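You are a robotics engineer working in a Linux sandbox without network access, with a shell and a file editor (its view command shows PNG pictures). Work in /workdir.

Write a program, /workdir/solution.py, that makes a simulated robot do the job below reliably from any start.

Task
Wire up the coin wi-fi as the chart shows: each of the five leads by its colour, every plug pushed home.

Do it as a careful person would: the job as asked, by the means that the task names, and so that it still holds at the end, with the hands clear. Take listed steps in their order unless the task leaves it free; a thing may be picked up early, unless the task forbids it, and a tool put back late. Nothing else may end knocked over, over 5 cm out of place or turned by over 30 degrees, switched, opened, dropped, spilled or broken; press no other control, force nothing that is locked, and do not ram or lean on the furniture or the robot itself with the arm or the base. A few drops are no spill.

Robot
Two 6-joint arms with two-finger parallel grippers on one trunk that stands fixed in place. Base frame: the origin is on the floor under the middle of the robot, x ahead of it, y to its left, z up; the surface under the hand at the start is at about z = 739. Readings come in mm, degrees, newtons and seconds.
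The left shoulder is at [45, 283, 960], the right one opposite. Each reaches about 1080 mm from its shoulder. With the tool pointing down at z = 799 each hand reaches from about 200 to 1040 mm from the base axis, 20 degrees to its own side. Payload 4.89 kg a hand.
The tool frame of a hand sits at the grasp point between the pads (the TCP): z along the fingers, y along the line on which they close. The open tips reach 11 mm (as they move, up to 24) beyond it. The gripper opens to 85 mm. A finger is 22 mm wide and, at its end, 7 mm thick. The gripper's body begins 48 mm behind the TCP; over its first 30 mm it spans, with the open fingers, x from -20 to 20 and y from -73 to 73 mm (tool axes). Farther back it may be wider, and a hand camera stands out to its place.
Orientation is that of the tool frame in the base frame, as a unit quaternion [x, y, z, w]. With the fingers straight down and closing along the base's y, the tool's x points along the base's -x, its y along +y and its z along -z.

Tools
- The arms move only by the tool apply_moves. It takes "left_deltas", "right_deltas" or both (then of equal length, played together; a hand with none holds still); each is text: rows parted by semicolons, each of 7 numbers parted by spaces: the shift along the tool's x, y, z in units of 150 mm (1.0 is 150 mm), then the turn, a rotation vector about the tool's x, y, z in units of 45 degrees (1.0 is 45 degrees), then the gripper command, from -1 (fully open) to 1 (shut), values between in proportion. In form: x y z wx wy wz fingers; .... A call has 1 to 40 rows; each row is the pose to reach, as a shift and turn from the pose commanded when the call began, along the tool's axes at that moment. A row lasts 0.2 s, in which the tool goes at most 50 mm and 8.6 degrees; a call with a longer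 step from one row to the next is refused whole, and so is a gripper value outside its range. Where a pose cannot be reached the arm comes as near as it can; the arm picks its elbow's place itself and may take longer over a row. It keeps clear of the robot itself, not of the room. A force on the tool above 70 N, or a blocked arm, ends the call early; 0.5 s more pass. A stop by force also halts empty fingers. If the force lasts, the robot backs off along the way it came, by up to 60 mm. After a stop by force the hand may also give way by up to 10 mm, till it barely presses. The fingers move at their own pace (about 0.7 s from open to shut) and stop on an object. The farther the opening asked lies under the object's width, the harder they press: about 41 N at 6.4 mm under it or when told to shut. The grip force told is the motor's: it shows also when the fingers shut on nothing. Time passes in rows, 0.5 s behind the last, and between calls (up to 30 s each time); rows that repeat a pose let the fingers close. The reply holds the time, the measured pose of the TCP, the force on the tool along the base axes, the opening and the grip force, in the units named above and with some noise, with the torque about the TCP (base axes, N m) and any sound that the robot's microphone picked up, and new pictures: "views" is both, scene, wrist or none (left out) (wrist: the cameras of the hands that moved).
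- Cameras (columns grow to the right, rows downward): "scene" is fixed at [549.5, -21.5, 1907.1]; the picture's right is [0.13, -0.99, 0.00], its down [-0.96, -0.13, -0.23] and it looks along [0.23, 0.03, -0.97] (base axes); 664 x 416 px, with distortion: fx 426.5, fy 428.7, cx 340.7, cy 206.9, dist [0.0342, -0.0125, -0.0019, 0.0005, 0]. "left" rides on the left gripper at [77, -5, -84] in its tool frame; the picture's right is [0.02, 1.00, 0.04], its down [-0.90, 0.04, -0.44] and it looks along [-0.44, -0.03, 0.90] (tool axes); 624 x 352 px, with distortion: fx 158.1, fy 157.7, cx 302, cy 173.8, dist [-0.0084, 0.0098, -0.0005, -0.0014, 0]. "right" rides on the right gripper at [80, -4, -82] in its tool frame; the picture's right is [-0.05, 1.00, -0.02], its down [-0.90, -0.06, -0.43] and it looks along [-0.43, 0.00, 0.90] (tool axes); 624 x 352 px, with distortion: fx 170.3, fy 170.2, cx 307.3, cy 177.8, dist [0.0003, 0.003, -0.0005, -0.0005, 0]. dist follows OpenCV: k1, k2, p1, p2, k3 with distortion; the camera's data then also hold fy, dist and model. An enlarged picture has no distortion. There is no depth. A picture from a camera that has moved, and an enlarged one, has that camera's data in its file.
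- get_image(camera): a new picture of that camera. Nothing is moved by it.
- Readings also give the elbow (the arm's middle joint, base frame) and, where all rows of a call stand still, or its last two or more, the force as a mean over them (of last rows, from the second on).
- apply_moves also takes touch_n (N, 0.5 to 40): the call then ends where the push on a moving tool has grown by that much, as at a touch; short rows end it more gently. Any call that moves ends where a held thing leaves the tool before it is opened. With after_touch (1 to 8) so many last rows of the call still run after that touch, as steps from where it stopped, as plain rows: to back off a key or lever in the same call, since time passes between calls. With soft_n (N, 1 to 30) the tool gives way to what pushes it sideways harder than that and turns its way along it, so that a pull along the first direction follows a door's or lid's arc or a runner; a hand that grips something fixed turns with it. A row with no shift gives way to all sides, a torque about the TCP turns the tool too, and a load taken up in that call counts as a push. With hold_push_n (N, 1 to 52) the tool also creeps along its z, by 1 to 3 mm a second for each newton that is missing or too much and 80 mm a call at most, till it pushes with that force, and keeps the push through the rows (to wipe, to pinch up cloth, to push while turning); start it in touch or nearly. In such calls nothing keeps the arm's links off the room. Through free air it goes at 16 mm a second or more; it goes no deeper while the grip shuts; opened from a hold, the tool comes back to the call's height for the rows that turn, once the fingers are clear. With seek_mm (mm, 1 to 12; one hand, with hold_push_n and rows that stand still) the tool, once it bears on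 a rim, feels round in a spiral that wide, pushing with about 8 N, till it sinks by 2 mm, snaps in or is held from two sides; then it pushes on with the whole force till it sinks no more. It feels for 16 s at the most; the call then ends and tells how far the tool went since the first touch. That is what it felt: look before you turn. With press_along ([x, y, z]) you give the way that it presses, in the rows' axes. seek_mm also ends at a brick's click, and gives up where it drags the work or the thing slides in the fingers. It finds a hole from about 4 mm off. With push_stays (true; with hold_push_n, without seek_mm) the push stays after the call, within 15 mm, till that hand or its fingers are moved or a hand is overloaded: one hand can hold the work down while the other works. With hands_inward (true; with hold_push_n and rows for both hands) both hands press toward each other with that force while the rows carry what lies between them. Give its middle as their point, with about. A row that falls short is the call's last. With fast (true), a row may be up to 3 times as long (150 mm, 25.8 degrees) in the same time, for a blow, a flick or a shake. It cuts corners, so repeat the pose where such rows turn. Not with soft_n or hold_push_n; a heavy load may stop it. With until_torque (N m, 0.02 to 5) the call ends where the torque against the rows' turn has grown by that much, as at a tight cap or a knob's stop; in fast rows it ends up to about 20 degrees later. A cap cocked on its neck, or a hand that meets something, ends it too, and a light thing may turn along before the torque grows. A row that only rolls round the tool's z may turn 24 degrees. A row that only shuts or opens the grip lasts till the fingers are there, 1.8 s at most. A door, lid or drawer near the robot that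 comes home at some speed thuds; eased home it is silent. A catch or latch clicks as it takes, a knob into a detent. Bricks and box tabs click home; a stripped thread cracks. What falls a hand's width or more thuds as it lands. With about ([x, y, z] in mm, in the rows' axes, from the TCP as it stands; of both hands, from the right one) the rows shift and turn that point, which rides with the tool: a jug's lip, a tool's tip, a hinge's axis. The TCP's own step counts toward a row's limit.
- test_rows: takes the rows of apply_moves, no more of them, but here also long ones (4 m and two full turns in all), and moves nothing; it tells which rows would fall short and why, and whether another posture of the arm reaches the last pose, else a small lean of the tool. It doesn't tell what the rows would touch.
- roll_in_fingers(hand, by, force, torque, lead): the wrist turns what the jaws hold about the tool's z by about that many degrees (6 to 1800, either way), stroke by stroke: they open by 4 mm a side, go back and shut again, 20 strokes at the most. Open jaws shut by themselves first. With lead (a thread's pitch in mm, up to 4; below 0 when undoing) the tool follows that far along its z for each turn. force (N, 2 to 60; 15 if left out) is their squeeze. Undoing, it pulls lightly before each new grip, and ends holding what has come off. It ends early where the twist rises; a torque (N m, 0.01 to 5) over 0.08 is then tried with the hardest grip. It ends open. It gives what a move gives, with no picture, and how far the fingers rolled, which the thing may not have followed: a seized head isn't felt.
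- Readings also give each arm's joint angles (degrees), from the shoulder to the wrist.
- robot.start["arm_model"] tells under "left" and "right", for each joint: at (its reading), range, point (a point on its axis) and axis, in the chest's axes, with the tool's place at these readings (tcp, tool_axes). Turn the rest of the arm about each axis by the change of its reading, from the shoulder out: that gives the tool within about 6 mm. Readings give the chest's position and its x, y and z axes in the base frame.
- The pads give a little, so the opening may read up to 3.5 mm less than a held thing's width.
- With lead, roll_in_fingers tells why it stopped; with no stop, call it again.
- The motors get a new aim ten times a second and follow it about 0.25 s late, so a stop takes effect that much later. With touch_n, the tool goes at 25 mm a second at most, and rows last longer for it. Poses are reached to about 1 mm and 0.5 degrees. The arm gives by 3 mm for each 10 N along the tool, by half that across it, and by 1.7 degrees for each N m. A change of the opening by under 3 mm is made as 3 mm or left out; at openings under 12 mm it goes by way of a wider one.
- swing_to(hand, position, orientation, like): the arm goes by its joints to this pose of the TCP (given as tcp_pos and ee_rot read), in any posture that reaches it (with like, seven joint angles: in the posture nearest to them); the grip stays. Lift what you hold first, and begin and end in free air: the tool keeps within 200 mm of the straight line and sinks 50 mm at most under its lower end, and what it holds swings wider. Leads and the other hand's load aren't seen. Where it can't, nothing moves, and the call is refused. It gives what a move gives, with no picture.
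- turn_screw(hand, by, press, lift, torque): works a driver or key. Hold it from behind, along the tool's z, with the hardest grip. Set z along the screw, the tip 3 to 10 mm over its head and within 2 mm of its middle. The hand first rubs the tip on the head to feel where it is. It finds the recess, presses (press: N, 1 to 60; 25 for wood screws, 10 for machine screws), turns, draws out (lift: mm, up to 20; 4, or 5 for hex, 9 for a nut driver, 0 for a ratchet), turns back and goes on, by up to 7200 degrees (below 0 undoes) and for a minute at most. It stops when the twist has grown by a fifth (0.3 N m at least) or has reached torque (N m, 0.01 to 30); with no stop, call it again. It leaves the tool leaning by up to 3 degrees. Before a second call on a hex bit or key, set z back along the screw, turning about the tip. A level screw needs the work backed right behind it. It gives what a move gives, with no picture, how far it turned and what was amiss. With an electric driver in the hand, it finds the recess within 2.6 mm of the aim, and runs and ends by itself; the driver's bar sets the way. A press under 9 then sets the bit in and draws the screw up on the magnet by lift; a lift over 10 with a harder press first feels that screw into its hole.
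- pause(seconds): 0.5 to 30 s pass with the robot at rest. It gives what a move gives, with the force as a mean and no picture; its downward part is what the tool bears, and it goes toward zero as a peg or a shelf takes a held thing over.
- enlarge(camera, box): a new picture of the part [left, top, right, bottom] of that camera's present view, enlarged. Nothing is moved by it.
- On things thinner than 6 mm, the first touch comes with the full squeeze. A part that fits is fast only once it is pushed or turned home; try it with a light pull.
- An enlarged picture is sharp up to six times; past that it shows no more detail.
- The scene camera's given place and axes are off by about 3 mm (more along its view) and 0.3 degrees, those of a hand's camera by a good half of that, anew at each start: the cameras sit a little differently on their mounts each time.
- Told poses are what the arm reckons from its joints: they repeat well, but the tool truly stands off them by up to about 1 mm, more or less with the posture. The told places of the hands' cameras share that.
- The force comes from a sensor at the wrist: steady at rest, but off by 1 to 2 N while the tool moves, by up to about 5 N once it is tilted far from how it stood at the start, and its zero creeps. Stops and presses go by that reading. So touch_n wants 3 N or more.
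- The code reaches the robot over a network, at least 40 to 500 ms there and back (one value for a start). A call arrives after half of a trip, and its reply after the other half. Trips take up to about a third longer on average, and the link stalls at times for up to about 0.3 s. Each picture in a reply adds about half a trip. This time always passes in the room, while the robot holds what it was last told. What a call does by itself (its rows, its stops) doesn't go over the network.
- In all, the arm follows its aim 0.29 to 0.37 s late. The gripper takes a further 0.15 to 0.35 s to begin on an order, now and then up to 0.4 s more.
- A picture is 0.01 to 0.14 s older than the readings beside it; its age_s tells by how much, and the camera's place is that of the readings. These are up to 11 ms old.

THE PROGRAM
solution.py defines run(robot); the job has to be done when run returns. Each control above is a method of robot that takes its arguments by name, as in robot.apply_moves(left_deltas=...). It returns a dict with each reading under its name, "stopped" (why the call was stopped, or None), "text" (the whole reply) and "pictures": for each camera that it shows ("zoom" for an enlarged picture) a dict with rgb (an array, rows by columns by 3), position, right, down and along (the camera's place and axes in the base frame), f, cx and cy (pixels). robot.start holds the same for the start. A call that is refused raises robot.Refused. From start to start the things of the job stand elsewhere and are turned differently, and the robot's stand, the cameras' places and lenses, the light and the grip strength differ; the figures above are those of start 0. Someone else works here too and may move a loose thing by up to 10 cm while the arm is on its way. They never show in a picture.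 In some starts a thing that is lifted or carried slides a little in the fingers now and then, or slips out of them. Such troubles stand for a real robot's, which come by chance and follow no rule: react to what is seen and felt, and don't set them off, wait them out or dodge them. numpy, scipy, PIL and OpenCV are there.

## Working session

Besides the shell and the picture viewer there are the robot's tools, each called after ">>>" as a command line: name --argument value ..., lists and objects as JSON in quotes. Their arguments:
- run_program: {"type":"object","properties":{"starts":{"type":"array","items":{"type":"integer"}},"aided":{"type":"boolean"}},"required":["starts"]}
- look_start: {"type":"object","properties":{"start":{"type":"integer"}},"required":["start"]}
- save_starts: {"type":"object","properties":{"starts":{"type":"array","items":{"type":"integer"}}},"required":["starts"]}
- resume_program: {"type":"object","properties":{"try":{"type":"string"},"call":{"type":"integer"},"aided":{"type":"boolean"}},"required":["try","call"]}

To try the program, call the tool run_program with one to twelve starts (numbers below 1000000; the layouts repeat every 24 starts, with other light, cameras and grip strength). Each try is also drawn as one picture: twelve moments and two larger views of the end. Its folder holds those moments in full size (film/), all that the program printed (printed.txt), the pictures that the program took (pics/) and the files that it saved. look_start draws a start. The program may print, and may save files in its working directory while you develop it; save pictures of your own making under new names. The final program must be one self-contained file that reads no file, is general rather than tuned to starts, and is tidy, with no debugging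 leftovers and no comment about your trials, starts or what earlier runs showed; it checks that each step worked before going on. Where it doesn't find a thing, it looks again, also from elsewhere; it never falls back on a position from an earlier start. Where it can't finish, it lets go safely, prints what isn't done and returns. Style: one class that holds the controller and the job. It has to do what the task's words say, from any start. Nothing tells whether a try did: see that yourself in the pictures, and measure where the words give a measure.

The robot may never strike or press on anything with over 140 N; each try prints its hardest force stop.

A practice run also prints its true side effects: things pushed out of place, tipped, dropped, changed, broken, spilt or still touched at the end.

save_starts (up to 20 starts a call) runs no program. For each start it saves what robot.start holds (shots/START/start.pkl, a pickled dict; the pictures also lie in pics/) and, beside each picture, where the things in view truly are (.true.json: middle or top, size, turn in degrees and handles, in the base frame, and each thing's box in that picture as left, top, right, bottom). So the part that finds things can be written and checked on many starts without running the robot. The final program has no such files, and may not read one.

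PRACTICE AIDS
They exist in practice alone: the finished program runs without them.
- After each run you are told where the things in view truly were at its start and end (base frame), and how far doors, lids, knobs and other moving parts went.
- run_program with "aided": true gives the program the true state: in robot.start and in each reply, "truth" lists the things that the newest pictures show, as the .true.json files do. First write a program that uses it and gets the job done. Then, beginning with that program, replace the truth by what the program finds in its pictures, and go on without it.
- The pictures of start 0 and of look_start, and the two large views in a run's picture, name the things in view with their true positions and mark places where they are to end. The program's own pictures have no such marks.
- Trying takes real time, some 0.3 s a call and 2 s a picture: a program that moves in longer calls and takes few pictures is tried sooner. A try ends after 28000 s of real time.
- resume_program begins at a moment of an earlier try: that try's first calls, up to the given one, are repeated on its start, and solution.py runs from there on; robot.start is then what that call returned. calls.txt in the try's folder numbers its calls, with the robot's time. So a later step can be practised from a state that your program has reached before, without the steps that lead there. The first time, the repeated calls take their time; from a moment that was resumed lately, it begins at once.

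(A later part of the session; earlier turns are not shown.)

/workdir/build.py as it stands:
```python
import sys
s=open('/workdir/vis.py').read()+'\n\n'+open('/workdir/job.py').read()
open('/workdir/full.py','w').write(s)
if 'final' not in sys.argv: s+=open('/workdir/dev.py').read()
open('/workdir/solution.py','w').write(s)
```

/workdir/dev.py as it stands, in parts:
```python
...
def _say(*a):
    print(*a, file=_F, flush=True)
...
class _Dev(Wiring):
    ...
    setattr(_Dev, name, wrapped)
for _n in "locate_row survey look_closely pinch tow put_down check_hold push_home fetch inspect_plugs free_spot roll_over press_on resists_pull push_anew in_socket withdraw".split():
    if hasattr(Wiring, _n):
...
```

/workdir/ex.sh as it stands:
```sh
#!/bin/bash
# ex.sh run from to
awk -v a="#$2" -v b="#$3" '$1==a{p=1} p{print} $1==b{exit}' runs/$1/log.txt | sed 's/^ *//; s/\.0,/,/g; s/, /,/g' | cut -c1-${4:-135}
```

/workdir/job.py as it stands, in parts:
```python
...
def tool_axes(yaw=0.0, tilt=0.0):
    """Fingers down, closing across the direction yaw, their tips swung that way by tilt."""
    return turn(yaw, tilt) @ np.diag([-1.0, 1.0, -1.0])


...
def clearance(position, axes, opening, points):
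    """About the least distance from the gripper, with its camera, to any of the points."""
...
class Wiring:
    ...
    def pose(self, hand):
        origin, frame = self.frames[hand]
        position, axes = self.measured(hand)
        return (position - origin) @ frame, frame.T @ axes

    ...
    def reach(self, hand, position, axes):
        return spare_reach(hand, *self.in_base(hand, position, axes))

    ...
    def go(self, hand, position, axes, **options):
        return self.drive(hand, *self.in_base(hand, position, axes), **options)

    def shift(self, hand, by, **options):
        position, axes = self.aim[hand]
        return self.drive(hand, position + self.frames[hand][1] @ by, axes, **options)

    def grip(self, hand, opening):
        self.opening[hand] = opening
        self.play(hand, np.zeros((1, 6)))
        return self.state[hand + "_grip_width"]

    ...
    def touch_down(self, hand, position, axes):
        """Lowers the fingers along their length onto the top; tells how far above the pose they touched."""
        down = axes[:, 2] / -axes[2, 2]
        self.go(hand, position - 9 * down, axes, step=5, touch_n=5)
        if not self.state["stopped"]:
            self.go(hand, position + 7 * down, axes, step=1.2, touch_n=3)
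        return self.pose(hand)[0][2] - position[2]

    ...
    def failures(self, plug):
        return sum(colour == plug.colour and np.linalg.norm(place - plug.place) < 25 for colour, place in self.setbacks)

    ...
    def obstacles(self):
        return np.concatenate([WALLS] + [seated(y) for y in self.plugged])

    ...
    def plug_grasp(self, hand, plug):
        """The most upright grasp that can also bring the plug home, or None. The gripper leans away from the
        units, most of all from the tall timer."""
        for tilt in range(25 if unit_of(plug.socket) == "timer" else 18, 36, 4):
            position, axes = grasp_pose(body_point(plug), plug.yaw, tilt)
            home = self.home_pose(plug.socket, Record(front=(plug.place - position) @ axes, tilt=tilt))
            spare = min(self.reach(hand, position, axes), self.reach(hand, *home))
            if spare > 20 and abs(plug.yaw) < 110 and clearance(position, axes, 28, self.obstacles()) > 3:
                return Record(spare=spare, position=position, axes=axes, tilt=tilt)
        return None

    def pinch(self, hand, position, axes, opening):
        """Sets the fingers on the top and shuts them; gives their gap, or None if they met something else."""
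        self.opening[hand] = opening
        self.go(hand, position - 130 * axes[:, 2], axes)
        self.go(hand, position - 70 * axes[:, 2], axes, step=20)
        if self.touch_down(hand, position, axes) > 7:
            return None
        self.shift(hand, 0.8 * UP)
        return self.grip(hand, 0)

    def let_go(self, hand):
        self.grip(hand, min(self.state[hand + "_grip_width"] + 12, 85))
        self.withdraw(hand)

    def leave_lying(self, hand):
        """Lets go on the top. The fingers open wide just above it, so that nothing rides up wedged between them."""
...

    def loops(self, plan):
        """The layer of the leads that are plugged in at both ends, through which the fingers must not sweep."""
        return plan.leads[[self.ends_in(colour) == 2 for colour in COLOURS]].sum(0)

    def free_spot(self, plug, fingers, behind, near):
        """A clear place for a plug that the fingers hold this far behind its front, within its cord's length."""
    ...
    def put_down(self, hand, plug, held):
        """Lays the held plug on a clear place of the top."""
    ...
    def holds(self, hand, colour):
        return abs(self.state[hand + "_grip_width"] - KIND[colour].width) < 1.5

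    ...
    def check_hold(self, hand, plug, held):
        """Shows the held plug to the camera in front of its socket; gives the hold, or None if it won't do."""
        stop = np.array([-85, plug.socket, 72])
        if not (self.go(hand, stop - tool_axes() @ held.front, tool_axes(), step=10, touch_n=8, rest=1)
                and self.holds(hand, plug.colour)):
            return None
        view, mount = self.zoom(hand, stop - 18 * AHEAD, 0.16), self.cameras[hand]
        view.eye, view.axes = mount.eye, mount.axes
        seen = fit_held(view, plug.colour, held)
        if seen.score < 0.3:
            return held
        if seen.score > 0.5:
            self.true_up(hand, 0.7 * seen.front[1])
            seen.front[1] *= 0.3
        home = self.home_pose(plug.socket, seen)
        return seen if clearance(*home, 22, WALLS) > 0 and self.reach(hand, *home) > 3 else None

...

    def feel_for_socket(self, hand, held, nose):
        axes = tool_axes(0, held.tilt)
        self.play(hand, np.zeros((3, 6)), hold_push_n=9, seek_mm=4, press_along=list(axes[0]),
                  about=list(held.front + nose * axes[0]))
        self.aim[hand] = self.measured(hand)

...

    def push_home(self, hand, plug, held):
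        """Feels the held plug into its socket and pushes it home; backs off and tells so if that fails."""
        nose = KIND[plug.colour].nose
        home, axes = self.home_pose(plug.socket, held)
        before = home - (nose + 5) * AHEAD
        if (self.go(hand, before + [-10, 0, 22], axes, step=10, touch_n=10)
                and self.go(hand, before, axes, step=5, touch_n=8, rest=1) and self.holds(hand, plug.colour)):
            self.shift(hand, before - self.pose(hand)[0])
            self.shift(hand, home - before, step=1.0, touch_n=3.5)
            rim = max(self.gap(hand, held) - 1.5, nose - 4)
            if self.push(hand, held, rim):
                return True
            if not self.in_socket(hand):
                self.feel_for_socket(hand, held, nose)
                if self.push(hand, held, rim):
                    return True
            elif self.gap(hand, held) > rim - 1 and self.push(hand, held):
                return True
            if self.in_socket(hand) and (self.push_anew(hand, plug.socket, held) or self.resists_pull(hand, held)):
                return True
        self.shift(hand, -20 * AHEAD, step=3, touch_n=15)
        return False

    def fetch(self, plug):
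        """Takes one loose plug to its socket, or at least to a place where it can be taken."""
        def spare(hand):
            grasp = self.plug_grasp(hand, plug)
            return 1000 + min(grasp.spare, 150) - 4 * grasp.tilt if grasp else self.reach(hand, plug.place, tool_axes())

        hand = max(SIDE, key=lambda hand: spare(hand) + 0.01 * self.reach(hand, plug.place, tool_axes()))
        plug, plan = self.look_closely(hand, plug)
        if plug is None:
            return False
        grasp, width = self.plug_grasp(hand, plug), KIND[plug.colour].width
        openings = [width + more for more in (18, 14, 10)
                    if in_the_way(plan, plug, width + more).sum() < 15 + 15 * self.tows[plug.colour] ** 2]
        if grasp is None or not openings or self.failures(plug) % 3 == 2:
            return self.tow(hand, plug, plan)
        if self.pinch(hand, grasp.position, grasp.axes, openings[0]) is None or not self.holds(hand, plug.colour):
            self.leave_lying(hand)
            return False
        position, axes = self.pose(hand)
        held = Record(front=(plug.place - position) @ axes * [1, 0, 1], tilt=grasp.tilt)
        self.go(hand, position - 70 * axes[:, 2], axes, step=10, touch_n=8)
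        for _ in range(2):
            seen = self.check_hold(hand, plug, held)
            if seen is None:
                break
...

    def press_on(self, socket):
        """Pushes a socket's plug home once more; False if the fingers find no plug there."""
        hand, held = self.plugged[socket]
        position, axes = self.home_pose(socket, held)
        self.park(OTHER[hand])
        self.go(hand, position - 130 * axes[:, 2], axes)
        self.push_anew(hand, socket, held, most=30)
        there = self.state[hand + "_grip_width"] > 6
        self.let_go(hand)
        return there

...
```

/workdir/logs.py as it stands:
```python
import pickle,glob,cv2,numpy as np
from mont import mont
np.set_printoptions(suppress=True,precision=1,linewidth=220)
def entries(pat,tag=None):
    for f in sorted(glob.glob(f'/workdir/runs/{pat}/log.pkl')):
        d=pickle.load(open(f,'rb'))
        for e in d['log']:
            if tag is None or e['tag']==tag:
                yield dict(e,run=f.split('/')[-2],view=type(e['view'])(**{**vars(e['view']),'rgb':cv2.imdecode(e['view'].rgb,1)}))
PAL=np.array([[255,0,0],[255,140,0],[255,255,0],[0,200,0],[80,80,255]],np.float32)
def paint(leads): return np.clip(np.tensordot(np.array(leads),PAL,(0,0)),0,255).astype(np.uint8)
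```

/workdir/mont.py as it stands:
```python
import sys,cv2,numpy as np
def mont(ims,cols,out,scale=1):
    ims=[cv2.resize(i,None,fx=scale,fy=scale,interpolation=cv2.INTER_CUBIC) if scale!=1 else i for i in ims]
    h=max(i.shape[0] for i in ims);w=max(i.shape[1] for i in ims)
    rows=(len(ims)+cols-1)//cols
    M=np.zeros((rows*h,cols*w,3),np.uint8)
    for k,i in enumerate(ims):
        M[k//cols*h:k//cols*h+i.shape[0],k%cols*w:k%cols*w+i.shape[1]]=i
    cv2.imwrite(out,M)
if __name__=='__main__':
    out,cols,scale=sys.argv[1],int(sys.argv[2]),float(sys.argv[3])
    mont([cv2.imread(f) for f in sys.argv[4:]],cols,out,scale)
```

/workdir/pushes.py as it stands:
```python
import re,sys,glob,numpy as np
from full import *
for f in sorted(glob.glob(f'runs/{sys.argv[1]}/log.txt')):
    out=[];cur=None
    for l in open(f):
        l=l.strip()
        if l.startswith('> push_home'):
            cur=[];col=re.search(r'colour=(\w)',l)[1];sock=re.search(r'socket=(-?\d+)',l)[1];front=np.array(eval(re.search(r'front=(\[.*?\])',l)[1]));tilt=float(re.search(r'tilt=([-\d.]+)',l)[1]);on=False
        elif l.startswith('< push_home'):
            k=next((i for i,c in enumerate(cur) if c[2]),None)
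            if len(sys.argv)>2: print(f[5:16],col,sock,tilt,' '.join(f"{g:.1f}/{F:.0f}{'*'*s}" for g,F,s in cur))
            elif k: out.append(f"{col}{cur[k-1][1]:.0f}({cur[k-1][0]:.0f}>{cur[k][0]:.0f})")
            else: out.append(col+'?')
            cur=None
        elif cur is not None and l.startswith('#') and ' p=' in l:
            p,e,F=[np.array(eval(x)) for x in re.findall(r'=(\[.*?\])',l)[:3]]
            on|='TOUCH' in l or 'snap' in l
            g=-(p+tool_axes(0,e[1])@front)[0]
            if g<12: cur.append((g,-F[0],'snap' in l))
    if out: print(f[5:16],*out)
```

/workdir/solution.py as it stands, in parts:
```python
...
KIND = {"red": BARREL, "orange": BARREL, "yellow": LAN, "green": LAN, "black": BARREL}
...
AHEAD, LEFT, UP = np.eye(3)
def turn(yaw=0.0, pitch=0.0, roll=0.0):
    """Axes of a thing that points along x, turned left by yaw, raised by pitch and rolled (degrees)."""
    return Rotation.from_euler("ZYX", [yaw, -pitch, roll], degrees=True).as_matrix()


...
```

```bash
cd /workdir && python - <<'E'
s=open('job.py').read()
s=s.replace("abs(plug.yaw) < 110 and","abs(plug.yaw) < 160 and")
s=s.replace("self.touch_down(hand, position, axes) > 7","self.touch_down(hand, position, axes) > 5")
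s=s.replace('''        """Shows the held plug to the camera in front of its socket; gives the hold, or None if it won't do."""
        stop = np.array([-85, plug.socket, 72])
''','''        """Shows the held plug to the camera; gives the hold, or None if it won't do. A yellow plug is shown in
        front of the black unit, since it looks like wood where it mirrors the others."""
        stop = np.array([-85, np.clip(plug.socket, 150, 200) if plug.colour == "yellow" else plug.socket, 72])
''')
s=s.replace("def feel_for_socket(self, hand, held, nose):","def feel_for_socket(self, hand, held, nose, search):").replace("seek_mm=4","seek_mm=search")
s=s.replace("def push_home(self, hand, plug, held):","def push_home(self, hand, plug, held, search):").replace("self.feel_for_socket(hand, held, nose)","self.feel_for_socket(hand, held, nose, search)")
old=s[s.index("        if self.pinch(hand, grasp.position"):s.index("    def press_on(")]
new='''        gap = self.pinch(hand, grasp.position, grasp.axes, openings[0])
        if gap is None or not self.holds(hand, plug.colour):
            if KIND[plug.colour].flat and gap is not None and gap > 10:
                self.topple(hand, plug)
            self.leave_lying(hand)
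            return False
        return self.plug_in(hand, plug, grasp.tilt)

'''
s=s.replace(old,new)
s=s.replace('''    def fetch(self, plug):''','''    def plug_in(self, hand, plug, tilt):
        """Lifts the gripped plug and plugs it in. If two tries fail it is laid down again."""
        position, axes = self.pose(hand)
        taken = Record(front=(plug.place - position) @ axes * [1, 0, 1], tilt=tilt)
        self.go(hand, position - 70 * axes[:, 2], axes, step=10, touch_n=8)
        for search, believable in ((4, np.inf), (7, 8)):
            seen = self.check_hold(hand, plug, taken)
            if seen is None:
                break
            held = seen if abs(seen.tilt - tilt) < believable else taken
            if self.push_home(hand, plug, held, search):
                self.plugged[plug.socket] = hand, held
                self.let_go(hand)
                return True
        if self.state[hand + "_grip_width"] > 1.5:
            self.put_down(hand, plug, taken)
        else:
            self.let_go(hand)
        return False

    def fetch(self, plug):''')
s=s.replace('''    def loops(self, plan):''','''    def topple(self, hand, plug):
        """Tips a flat plug that stands on its side between the fingers onto its face."""
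        self.grip(hand, 26)
        self.shift(hand, 11 * UP, step=3, touch_n=5)
        position, axes = self.pose(hand)
        for side in (1, -1)[::(-1) ** self.failures(plug)]:
            if clearance(position + 22 * side * axes[:, 1], axes, 35, self.obstacles()) > 2:
                self.shift(hand, 22 * side * axes[:, 1], step=4, touch_n=5)
                break

    def loops(self, plan):''')
open('job.py','w').write(s)
s=open('dev.py').read()
s=s.replace("roll_over","topple")
open('dev.py','w').write(s)
open('provoke.py','w').write('''

_done = set()
_check = _Dev.check_hold
def _provoked(self, hand, plug, held):
    if plug.socket not in _done:
        _done.add(plug.socket)
        position, axes = self.pose(hand)
        if KIND[plug.colour].flat and plug.socket != 50:
            _say("PROVOKE side")
            spot = self.free_spot(plug, position, 39, np.array([-170, plug.place[1], 6.]))
            spin = turn(0, 0, 72 * (1 if plug.socket == -50 else -1))
            axes = spin @ tool_axes(0, held.tilt)
            if self.reach(hand, spot - axes @ held.front, axes) > 10:
                self.go(hand, spot + 70 * UP - axes @ held.front, axes, step=10, touch_n=12)
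                self.go(hand, spot + 36 * UP - axes @ held.front, axes, step=5, touch_n=5)
            self.grip(hand, 30)
            self.go(hand, self.pose(hand)[0] + 60 * UP - 40 * axes[:, 2], axes, step=10, touch_n=8)
            self.go(hand, self.pose(hand)[0] + 60 * UP, tool_axes(), step=10)
            self.grip(hand, 0)
        elif plug.socket in (50, 360, 125, 0):
            _say("PROVOKE drop")
            self.go(hand, np.array([-70, plug.socket, 72]) - tool_axes() @ held.front, tool_axes(), step=10, touch_n=8)
            self.grip(hand, 30)
            self.grip(hand, 0)
    return _check(self, hand, plug, held)
_Dev.check_hold = _provoked
''')
E
python build.py; cat provoke.py >> solution.py; python -c "import solution"
```

```text
(no output)
```

>>> run_program --starts '[58,51,55]' --aided true

```text
start 58: the program ran to its end; ended at 1264 s after 533 calls; force stops 0; side effects: none; picture: runs/016_start58/film.png
truly, at the start (base frame, mm): red lead middle [705.0, 168.0, 751.0]; red plug middle [748.0, 243.0, 751.0], turned -62.0 degrees; red plug middle [802.0, 236.0, 751.0], turned -34.0 degrees; yellow lead middle [696.0, 119.0, 752.0]; yellow plug middle [837.0, 134.0, 751.0], turned -90.0 degrees; yellow plug middle [737.0, 48.0, 753.0], turned -100.0 degrees; black lead middle [698.0, 39.0, 749.0]; black plug middle [795.0, 91.0, 751.0], turned -78.0 degrees; black plug middle [804.0, 4.0, 751.0], turned -84.0 degrees; orange lead middle [683.0, -107.0, 749.0]; orange plug middle [781.0, -86.0, 751.0], turned -108.0 degrees; orange plug middle [785.0, -152.0, 751.0], turned -106.0 degrees; green lead middle [611.0, -152.0, 750.0]; green plug middle [729.0, -99.0, 751.0], turned -86.0 degrees; green plug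 middle [696.0, -199.0, 751.0], turned -72.0 degrees
truly, at the end (base frame, mm): red lead middle [768.0, 234.0, 767.0]; red plug middle [868.0, 297.0, 790.0], turned -92.0 degrees; red plug middle [862.0, 162.0, 790.0], turned -93.0 degrees; yellow lead middle [790.0, 113.0, 775.0]; yellow plug middle [867.0, 247.0, 791.0], turned -92.0 degrees; yellow plug middle [858.0, -13.0, 790.0], turned -93.0 degrees; black lead middle [780.0, 55.0, 768.0]; black plug middle [861.0, 112.0, 790.0], turned -93.0 degrees; black plug middle [853.0, -63.0, 790.0], turned -93.0 degrees; orange lead middle [778.0, -61.0, 766.0]; orange plug middle [859.0, 61.0, 790.0], turned -90.0 degrees; orange plug middle [848.0, -192.0, 789.0], turned -94.0 degrees; green lead middle [752.0, -178.0, 769.0]; green plug middle [854.0, -113.0, 790.0], turned -92.0 degrees; green plug middle [849.0, -243.0, 790.0], turned -92.0 degrees
plugged 10 setbacks 7

start 51: the program ran to its end; ended at 1238 s after 558 calls; force stops 0; side effects: none; picture: runs/016_start51/film.png
truly, at the start (base frame, mm): red lead middle [706.0, 258.0, 739.0]; red plug middle [781.0, 357.0, 742.0], turned -62.0 degrees; red plug middle [818.0, 237.0, 742.0], turned -69.0 degrees; yellow lead middle [728.0, 67.0, 739.0]; yellow plug middle [816.0, 148.0, 742.0], turned -69.0 degrees; yellow plug middle [843.0, 13.0, 742.0], turned -95.0 degrees; black lead middle [741.0, 19.0, 740.0]; black plug middle [841.0, 107.0, 742.0], turned -66.0 degrees; black plug middle [839.0, -33.0, 742.0], turned -82.0 degrees; orange lead middle [710.0, -194.0, 739.0]; orange plug middle [811.0, -155.0, 742.0], turned -104.0 degrees; orange plug middle [802.0, -281.0, 742.0], turned -89.0 degrees; green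 lead middle [627.0, -179.0, 740.0]; green plug middle [731.0, -154.0, 742.0], turned -99.0 degrees; green plug middle [724.0, -182.0, 742.0], turned -65.0 degrees
truly, at the end (base frame, mm): red lead middle [810.0, 234.0, 758.0]; red plug middle [915.0, 289.0, 781.0], turned -97.0 degrees; red plug middle [898.0, 155.0, 780.0], turned -97.0 degrees; yellow lead middle [818.0, 118.0, 763.0]; yellow plug middle [911.0, 238.0, 781.0], turned -97.0 degrees; yellow plug middle [879.0, -19.0, 781.0], turned -97.0 degrees; black lead middle [789.0, 29.0, 757.0]; black plug middle [891.0, 105.0, 780.0], turned -97.0 degrees; black plug middle [871.0, -69.0, 780.0], turned -98.0 degrees; orange lead middle [793.0, -63.0, 763.0]; orange plug middle [886.0, 55.0, 781.0], turned -95.0 degrees; orange plug middle [855.0, -197.0, 781.0], turned -98.0 degrees; green lead middle [758.0, -178.0, 764.0]; green plug middle [867.0, -118.0, 781.0], turned -97.0 degrees; green plug middle [850.0, -247.0, 781.0], turned -97.0 degrees
plugged 10 setbacks 7

start 55: the program ran to its end; ended at 1385 s after 622 calls; force stops 0; side effects: none; picture: runs/016_start55/film.png
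truly, at the start (base frame, mm): red lead middle [702.0, 225.0, 739.0]; red plug middle [727.0, 319.0, 742.0], turned -55.0 degrees; red plug middle [828.0, 267.0, 742.0], turned -54.0 degrees; yellow lead middle [750.0, -44.0, 739.0]; yellow plug middle [806.0, 8.0, 742.0], turned -80.0 degrees; yellow plug middle [862.0, 3.0, 742.0], turned -39.0 degrees; black lead middle [652.0, -179.0, 741.0]; black plug middle [704.0, -98.0, 743.0], turned -58.0 degrees; black plug middle [749.0, -120.0, 743.0], turned -43.0 degrees; orange lead middle [730.0, -200.0, 740.0]; orange plug middle [841.0, -180.0, 742.0], turned -100.0 degrees; orange plug middle [821.0, -232.0, 742.0], turned -79.0 degrees; green lead middle [719.0, -291.0, 739.0]; green plug middle [825.0, -204.0, 742.0], turned -69.0 degrees; green plug middle [810.0, -328.0, 742.0], turned -63.0 degrees
truly, at the end (base frame, mm): red lead middle [773.0, 150.0, 759.0]; red plug middle [872.0, 215.0, 781.0], turned -91.0 degrees; red plug middle [869.0, 80.0, 781.0], turned -91.0 degrees; yellow lead middle [799.0, 39.0, 758.0]; yellow plug middle [873.0, 165.0, 781.0], turned -90.0 degrees; yellow plug middle [870.0, -95.0, 782.0], turned -91.0 degrees; black lead middle [775.0, -57.0, 759.0]; black plug middle [869.0, 30.0, 781.0], turned -90.0 degrees; black plug middle [867.0, -145.0, 781.0], turned -91.0 degrees; orange lead middle [790.0, -143.0, 768.0]; orange plug middle [869.0, -20.0, 782.0], turned -91.0 degrees; orange plug middle [865.0, -274.0, 782.0], turned -93.0 degrees; green lead middle [768.0, -260.0, 760.0]; green plug middle [868.0, -195.0, 782.0], turned -91.0 degrees; green plug middle [867.0, -325.0, 781.0], turned -91.0 degrees
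plugged 10 setbacks 7
```

```bash
cd /workdir && python summ.py -b runs/016_* | cut -c1-150; python summ.py runs/016_* | grep " y[35].*\*"; grep -c topple runs/016_*/log.txt; python - <<'E'
from logs import *
for e in entries('016_*','look_closely'):
    c=e['plug'].colour
    if c in('yellow','green'):
        t=min([t for t in e['truth'] if t['colour']==c],key=lambda t:np.linalg.norm(t['centre']-e['plug'].place))
        print(f"{e['call']}{c[0]}:{t['tilt']}/{t['z'][1]-t['z'][0]:.0f}",end=' ')
E
python pushes.py '016_*'
```

```text
== runs/016_start51
#27 b0 (-36,35,15) .90 w12.0 !thud NOHOLD FAIL
#115 y310 (-87,212,30) .98 w14.8 NOHOLD FAIL
#140 y50 (-45,80,8) .99 w14.8 !thud NOHOLD FAIL
   > survey [1]
#256 o125 (-52,-94,-15) .97 w12.0 NOHOLD FAIL
#279 r360 (-147,420,60) .93 w12.0 NOHOLD FAIL
   > survey [1]
#397 g-50 (-70,-11,-22) .80 TOW w2.00
#419 g-180 (-84,-17,30) .87 TOW w2.50
#442 g-180 (-154,-50,0) .98 w14.8 NOHOLD FAIL
#500 g-50 (-140,-7,52) .93 w14.8 !row 5 (right hand): the arm was blocked (forearm o NOHOLD FAIL
  home 2.8 1.8 2.0 2.0 2.2 1.0 2.0 2.2 3.0 2.0
== runs/016_start55
#27 g-180 (-55,-178,30) .89 w14.8 NOHOLD FAIL
#53 y310 (-64,155,15) .95 w14.8 !row 7 (left hand): the arm was blocked (forearm on NOHOLD FAIL
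   > survey [1]
#108 y50 (-12,162,0) .97 TOW w14.8
#130 y50 (-76,157,-22) .98 w14.8 NOHOLD FAIL
#280 b0 (-107,18,-38) .95 w12.1 !thud NOHOLD FAIL
#302 o125 (-23,-38,-8) .99 TOW w3.20
#356 r360 (-155,467,75) .85 w12.1 !thud NOHOLD FAIL
#409 g-50 (-40,-58,15) .95 TOW w2.70
#431 g-50 (-143,-42,38) .89 TOW w2.70
#486 o125 (-125,-8,38) .91 w12.1 NOHOLD FAIL
#509 o125 (-65,124,52) .94 TOW w2.40
#564 g-50 (-209,-94,52) .86 w14.8 NOHOLD FAIL
  home -0.0 -0.2 0.2 -0.2 1.2 0.5 0.5 2.2 1.2 1.0
== runs/016_start58
#27 b0 (-52,66,8) .91 w12.0 !thud NOHOLD FAIL
#80 y50 (-121,93,-8) .93 w14.8 NOHOLD FAIL
#134 o125 (-72,-29,-15) .96 w12.0 NOHOLD FAIL
#252 r360 (-118,321,38) .86 w12.0 !thud NOHOLD FAIL
#306 y310 (-28,194,15) .98 w15.2 NOHOLD FAIL
#363 g-180 (-150,-143,-8) .87 TOW w2.90
#385 g-180 (-153,-186,8) .88 w14.8 NOHOLD FAIL
#475 g-50 (-75,-28,30) .95 w14.8 NOHOLD FAIL
  home -0.8 0.8 0.5 0.2 1.8 0.8 -0.0 1.5 1.8 0.8
#160 y50 (-58,64,15) .98 w14.8 r t25 .83 @-11.3 3 5 6 11 14 12 15*(0.0,1.1,0.6) 19 -0
#363 y310 (-152,215,68) .99 w14.8 l t20 .79 @-13.3 4 6 8 12 17 14 18*(-2.4,0.2,1.1) 20 0
#76 y310 (-140,205,52) .99 w15.1 l t30 .45 @-10.0 6 5 10 14 13 15*(0.1,0.6,-0.1) 17 1
#153 y50 (-38,62,-38) .00 w14.8 r t26 .55 @-9.5 5 5 11 14 16 14*(0.6,1.0,-0.5) 15 3
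#102 y50 (-50,36,0) .96 w14.8 r t47 .50 @-2.9 3 4 8 8 9*(5.6,0.8,-0.3) 11 1
#443 y310 (-144,218,60) .93 w15.2 l t27 .51 @-8.5 5 4 11 15 14 18*(1.0,-1.3,0.2) 20 0
runs/016_start51/log.txt:0
runs/016_start55/log.txt:0
runs/016_start58/log.txt:0
116y:90/12 141y:90/12 161y:90/12 365y:90/12 398g:83/19 421g:87/15 444g:90/12 470g:90/12 502g:90/12 528g:95/17 29g:90/12 54y:90/12 77y:78/25 109y:90/12 132y:90/12 155y:89/13 218g:90/12 410g:90/12 433g:90/12 566g:90/13 592g:90/13 81y:80/21 104y:68/30 308y:90/12 364g:90/12 387g:90/12 413g:90/12 444y:79/21 476g:88/13 502g:90/12 016_start51 o15(2>-0) b16(4>0) y12(2>0) b15(6>2) r16(6>2) r7(3>1) o15(0>-2) y14(4>3) g10(4>1) g10(0>-2)
016_start55 y13(2>-0) y16(3>-0) r20(5>2) g16(2>-1) b10(2>1) b11(3>-0) r10(3>1) o18(4>-0) o17(2>-1) g10(2>-0)
016_start58 r12(4>1) y8(-3>-5) o10(4>0) b22(2>-2) o22(3>0) r14(2>-0) b9(3>0) g10(2>-0) y14(1>-0) g14(1>-1)
```

```bash
cd /workdir && grep -h -B4 "was blocked" runs/016_*/log.txt | grep "PROVOKE\|blocked" | sed 's/  */ /g' | cut -c1-200; grep -c "was blocked" runs/01[2345]_*/log.txt | grep -v ":0"; python - <<'E'
s=open('job.py').read()
s=s.replace(s[s.index("    def topple("):s.index("    def loops(")],"")
s=s.replace('''        gap = self.pinch(hand, grasp.position, grasp.axes, openings[0])
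        if gap is None or not self.holds(hand, plug.colour):
            if KIND[plug.colour].flat and gap is not None and gap > 10:
                self.topple(hand, plug)
''','''        if self.pinch(hand, grasp.position, grasp.axes, openings[0]) is None or not self.holds(hand, plug.colour):
''')
open('job.py','w').write(s)
E
python build.py; ./ex.sh 016_start55 149 156 260
```

```text
PROVOKE side
 #511 r t=1124 p=[-223.2, -24.7, 80.9] ypr=[-23.9, 8.1, 73.8] F=[-3.1, 0.2, 2.3] w=15.1 row 5 (right hand): the arm was blocked (forearm on something outside) 
PROVOKE side
 #63 l t=146 p=[-205.4, 175.1, 74.3] ypr=[17.1, 5.8, -72.8] F=[-1.0, -1.0, 2.1] w=14.8 row 7 (left hand): the arm was blocked (forearm on something outside) 
#149 zoom right survey
> withdraw [right] 
< withdraw None
#150 r t=349 p=[-526.1,-313.6,311.8] ypr=[0.9,-0.2,0.0] F=[-0.5,0.3,-0.2] w=12.1   
#151 l t=352 p=[-109.3,395.8,382.2] ypr=[-0.1,-0.2,-0.0] F=[-0.9,0.3,-0.3] w=26.9   
#152 zoom left survey
< survey r225(-47,420,38,0.91) r360(-149,471,38,0.89) o-130(-41,-87,8,0.98) o125(-25,-38,-8,0.99) y50(-38,62,-38,1.00) g-180(-123,-256,-15,0.88) g-50(-42,-54,30,0.94) b0(-120,33,45,0.81) b175(-167,43,22,0.79)
> fetch [{colour=yellow place=[-38.4,62,6.0] yaw=-37.50 score=1.00 socket=50 doubt=0.00}] 
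> look_closely [right,{colour=yellow place=[-38.4,62,6.0] yaw=-37.50 score=1.00 socket=50 doubt=0.00}] 
> withdraw [left] 
< withdraw None
#153 l t=356 p=[-541.6,587.7,313.6] ypr=[0.9,-0,-0.1] F=[-0.1,-0,-0.1] w=26.9   
#154 r t=361 p=[-62,114.8,246.8] ypr=[-0.1,-1.9,-0.1] F=[0.1,0.4,0.1] w=12.1   
#155 zoom right look_closely
< look_closely [{colour=yellow place=[-39.8,62.4,6.0] yaw=-39.09 score=0.99 socket=50},<v>]
> pinch [right,[-60.1,78.9,26.7],M,33.00] 
#156 r t=364 p=[-102.9,114.4,145.4] ypr=[-39.1,25.1,0.2] F=[1.1,-0.1,-0.5] w=32.8   
```

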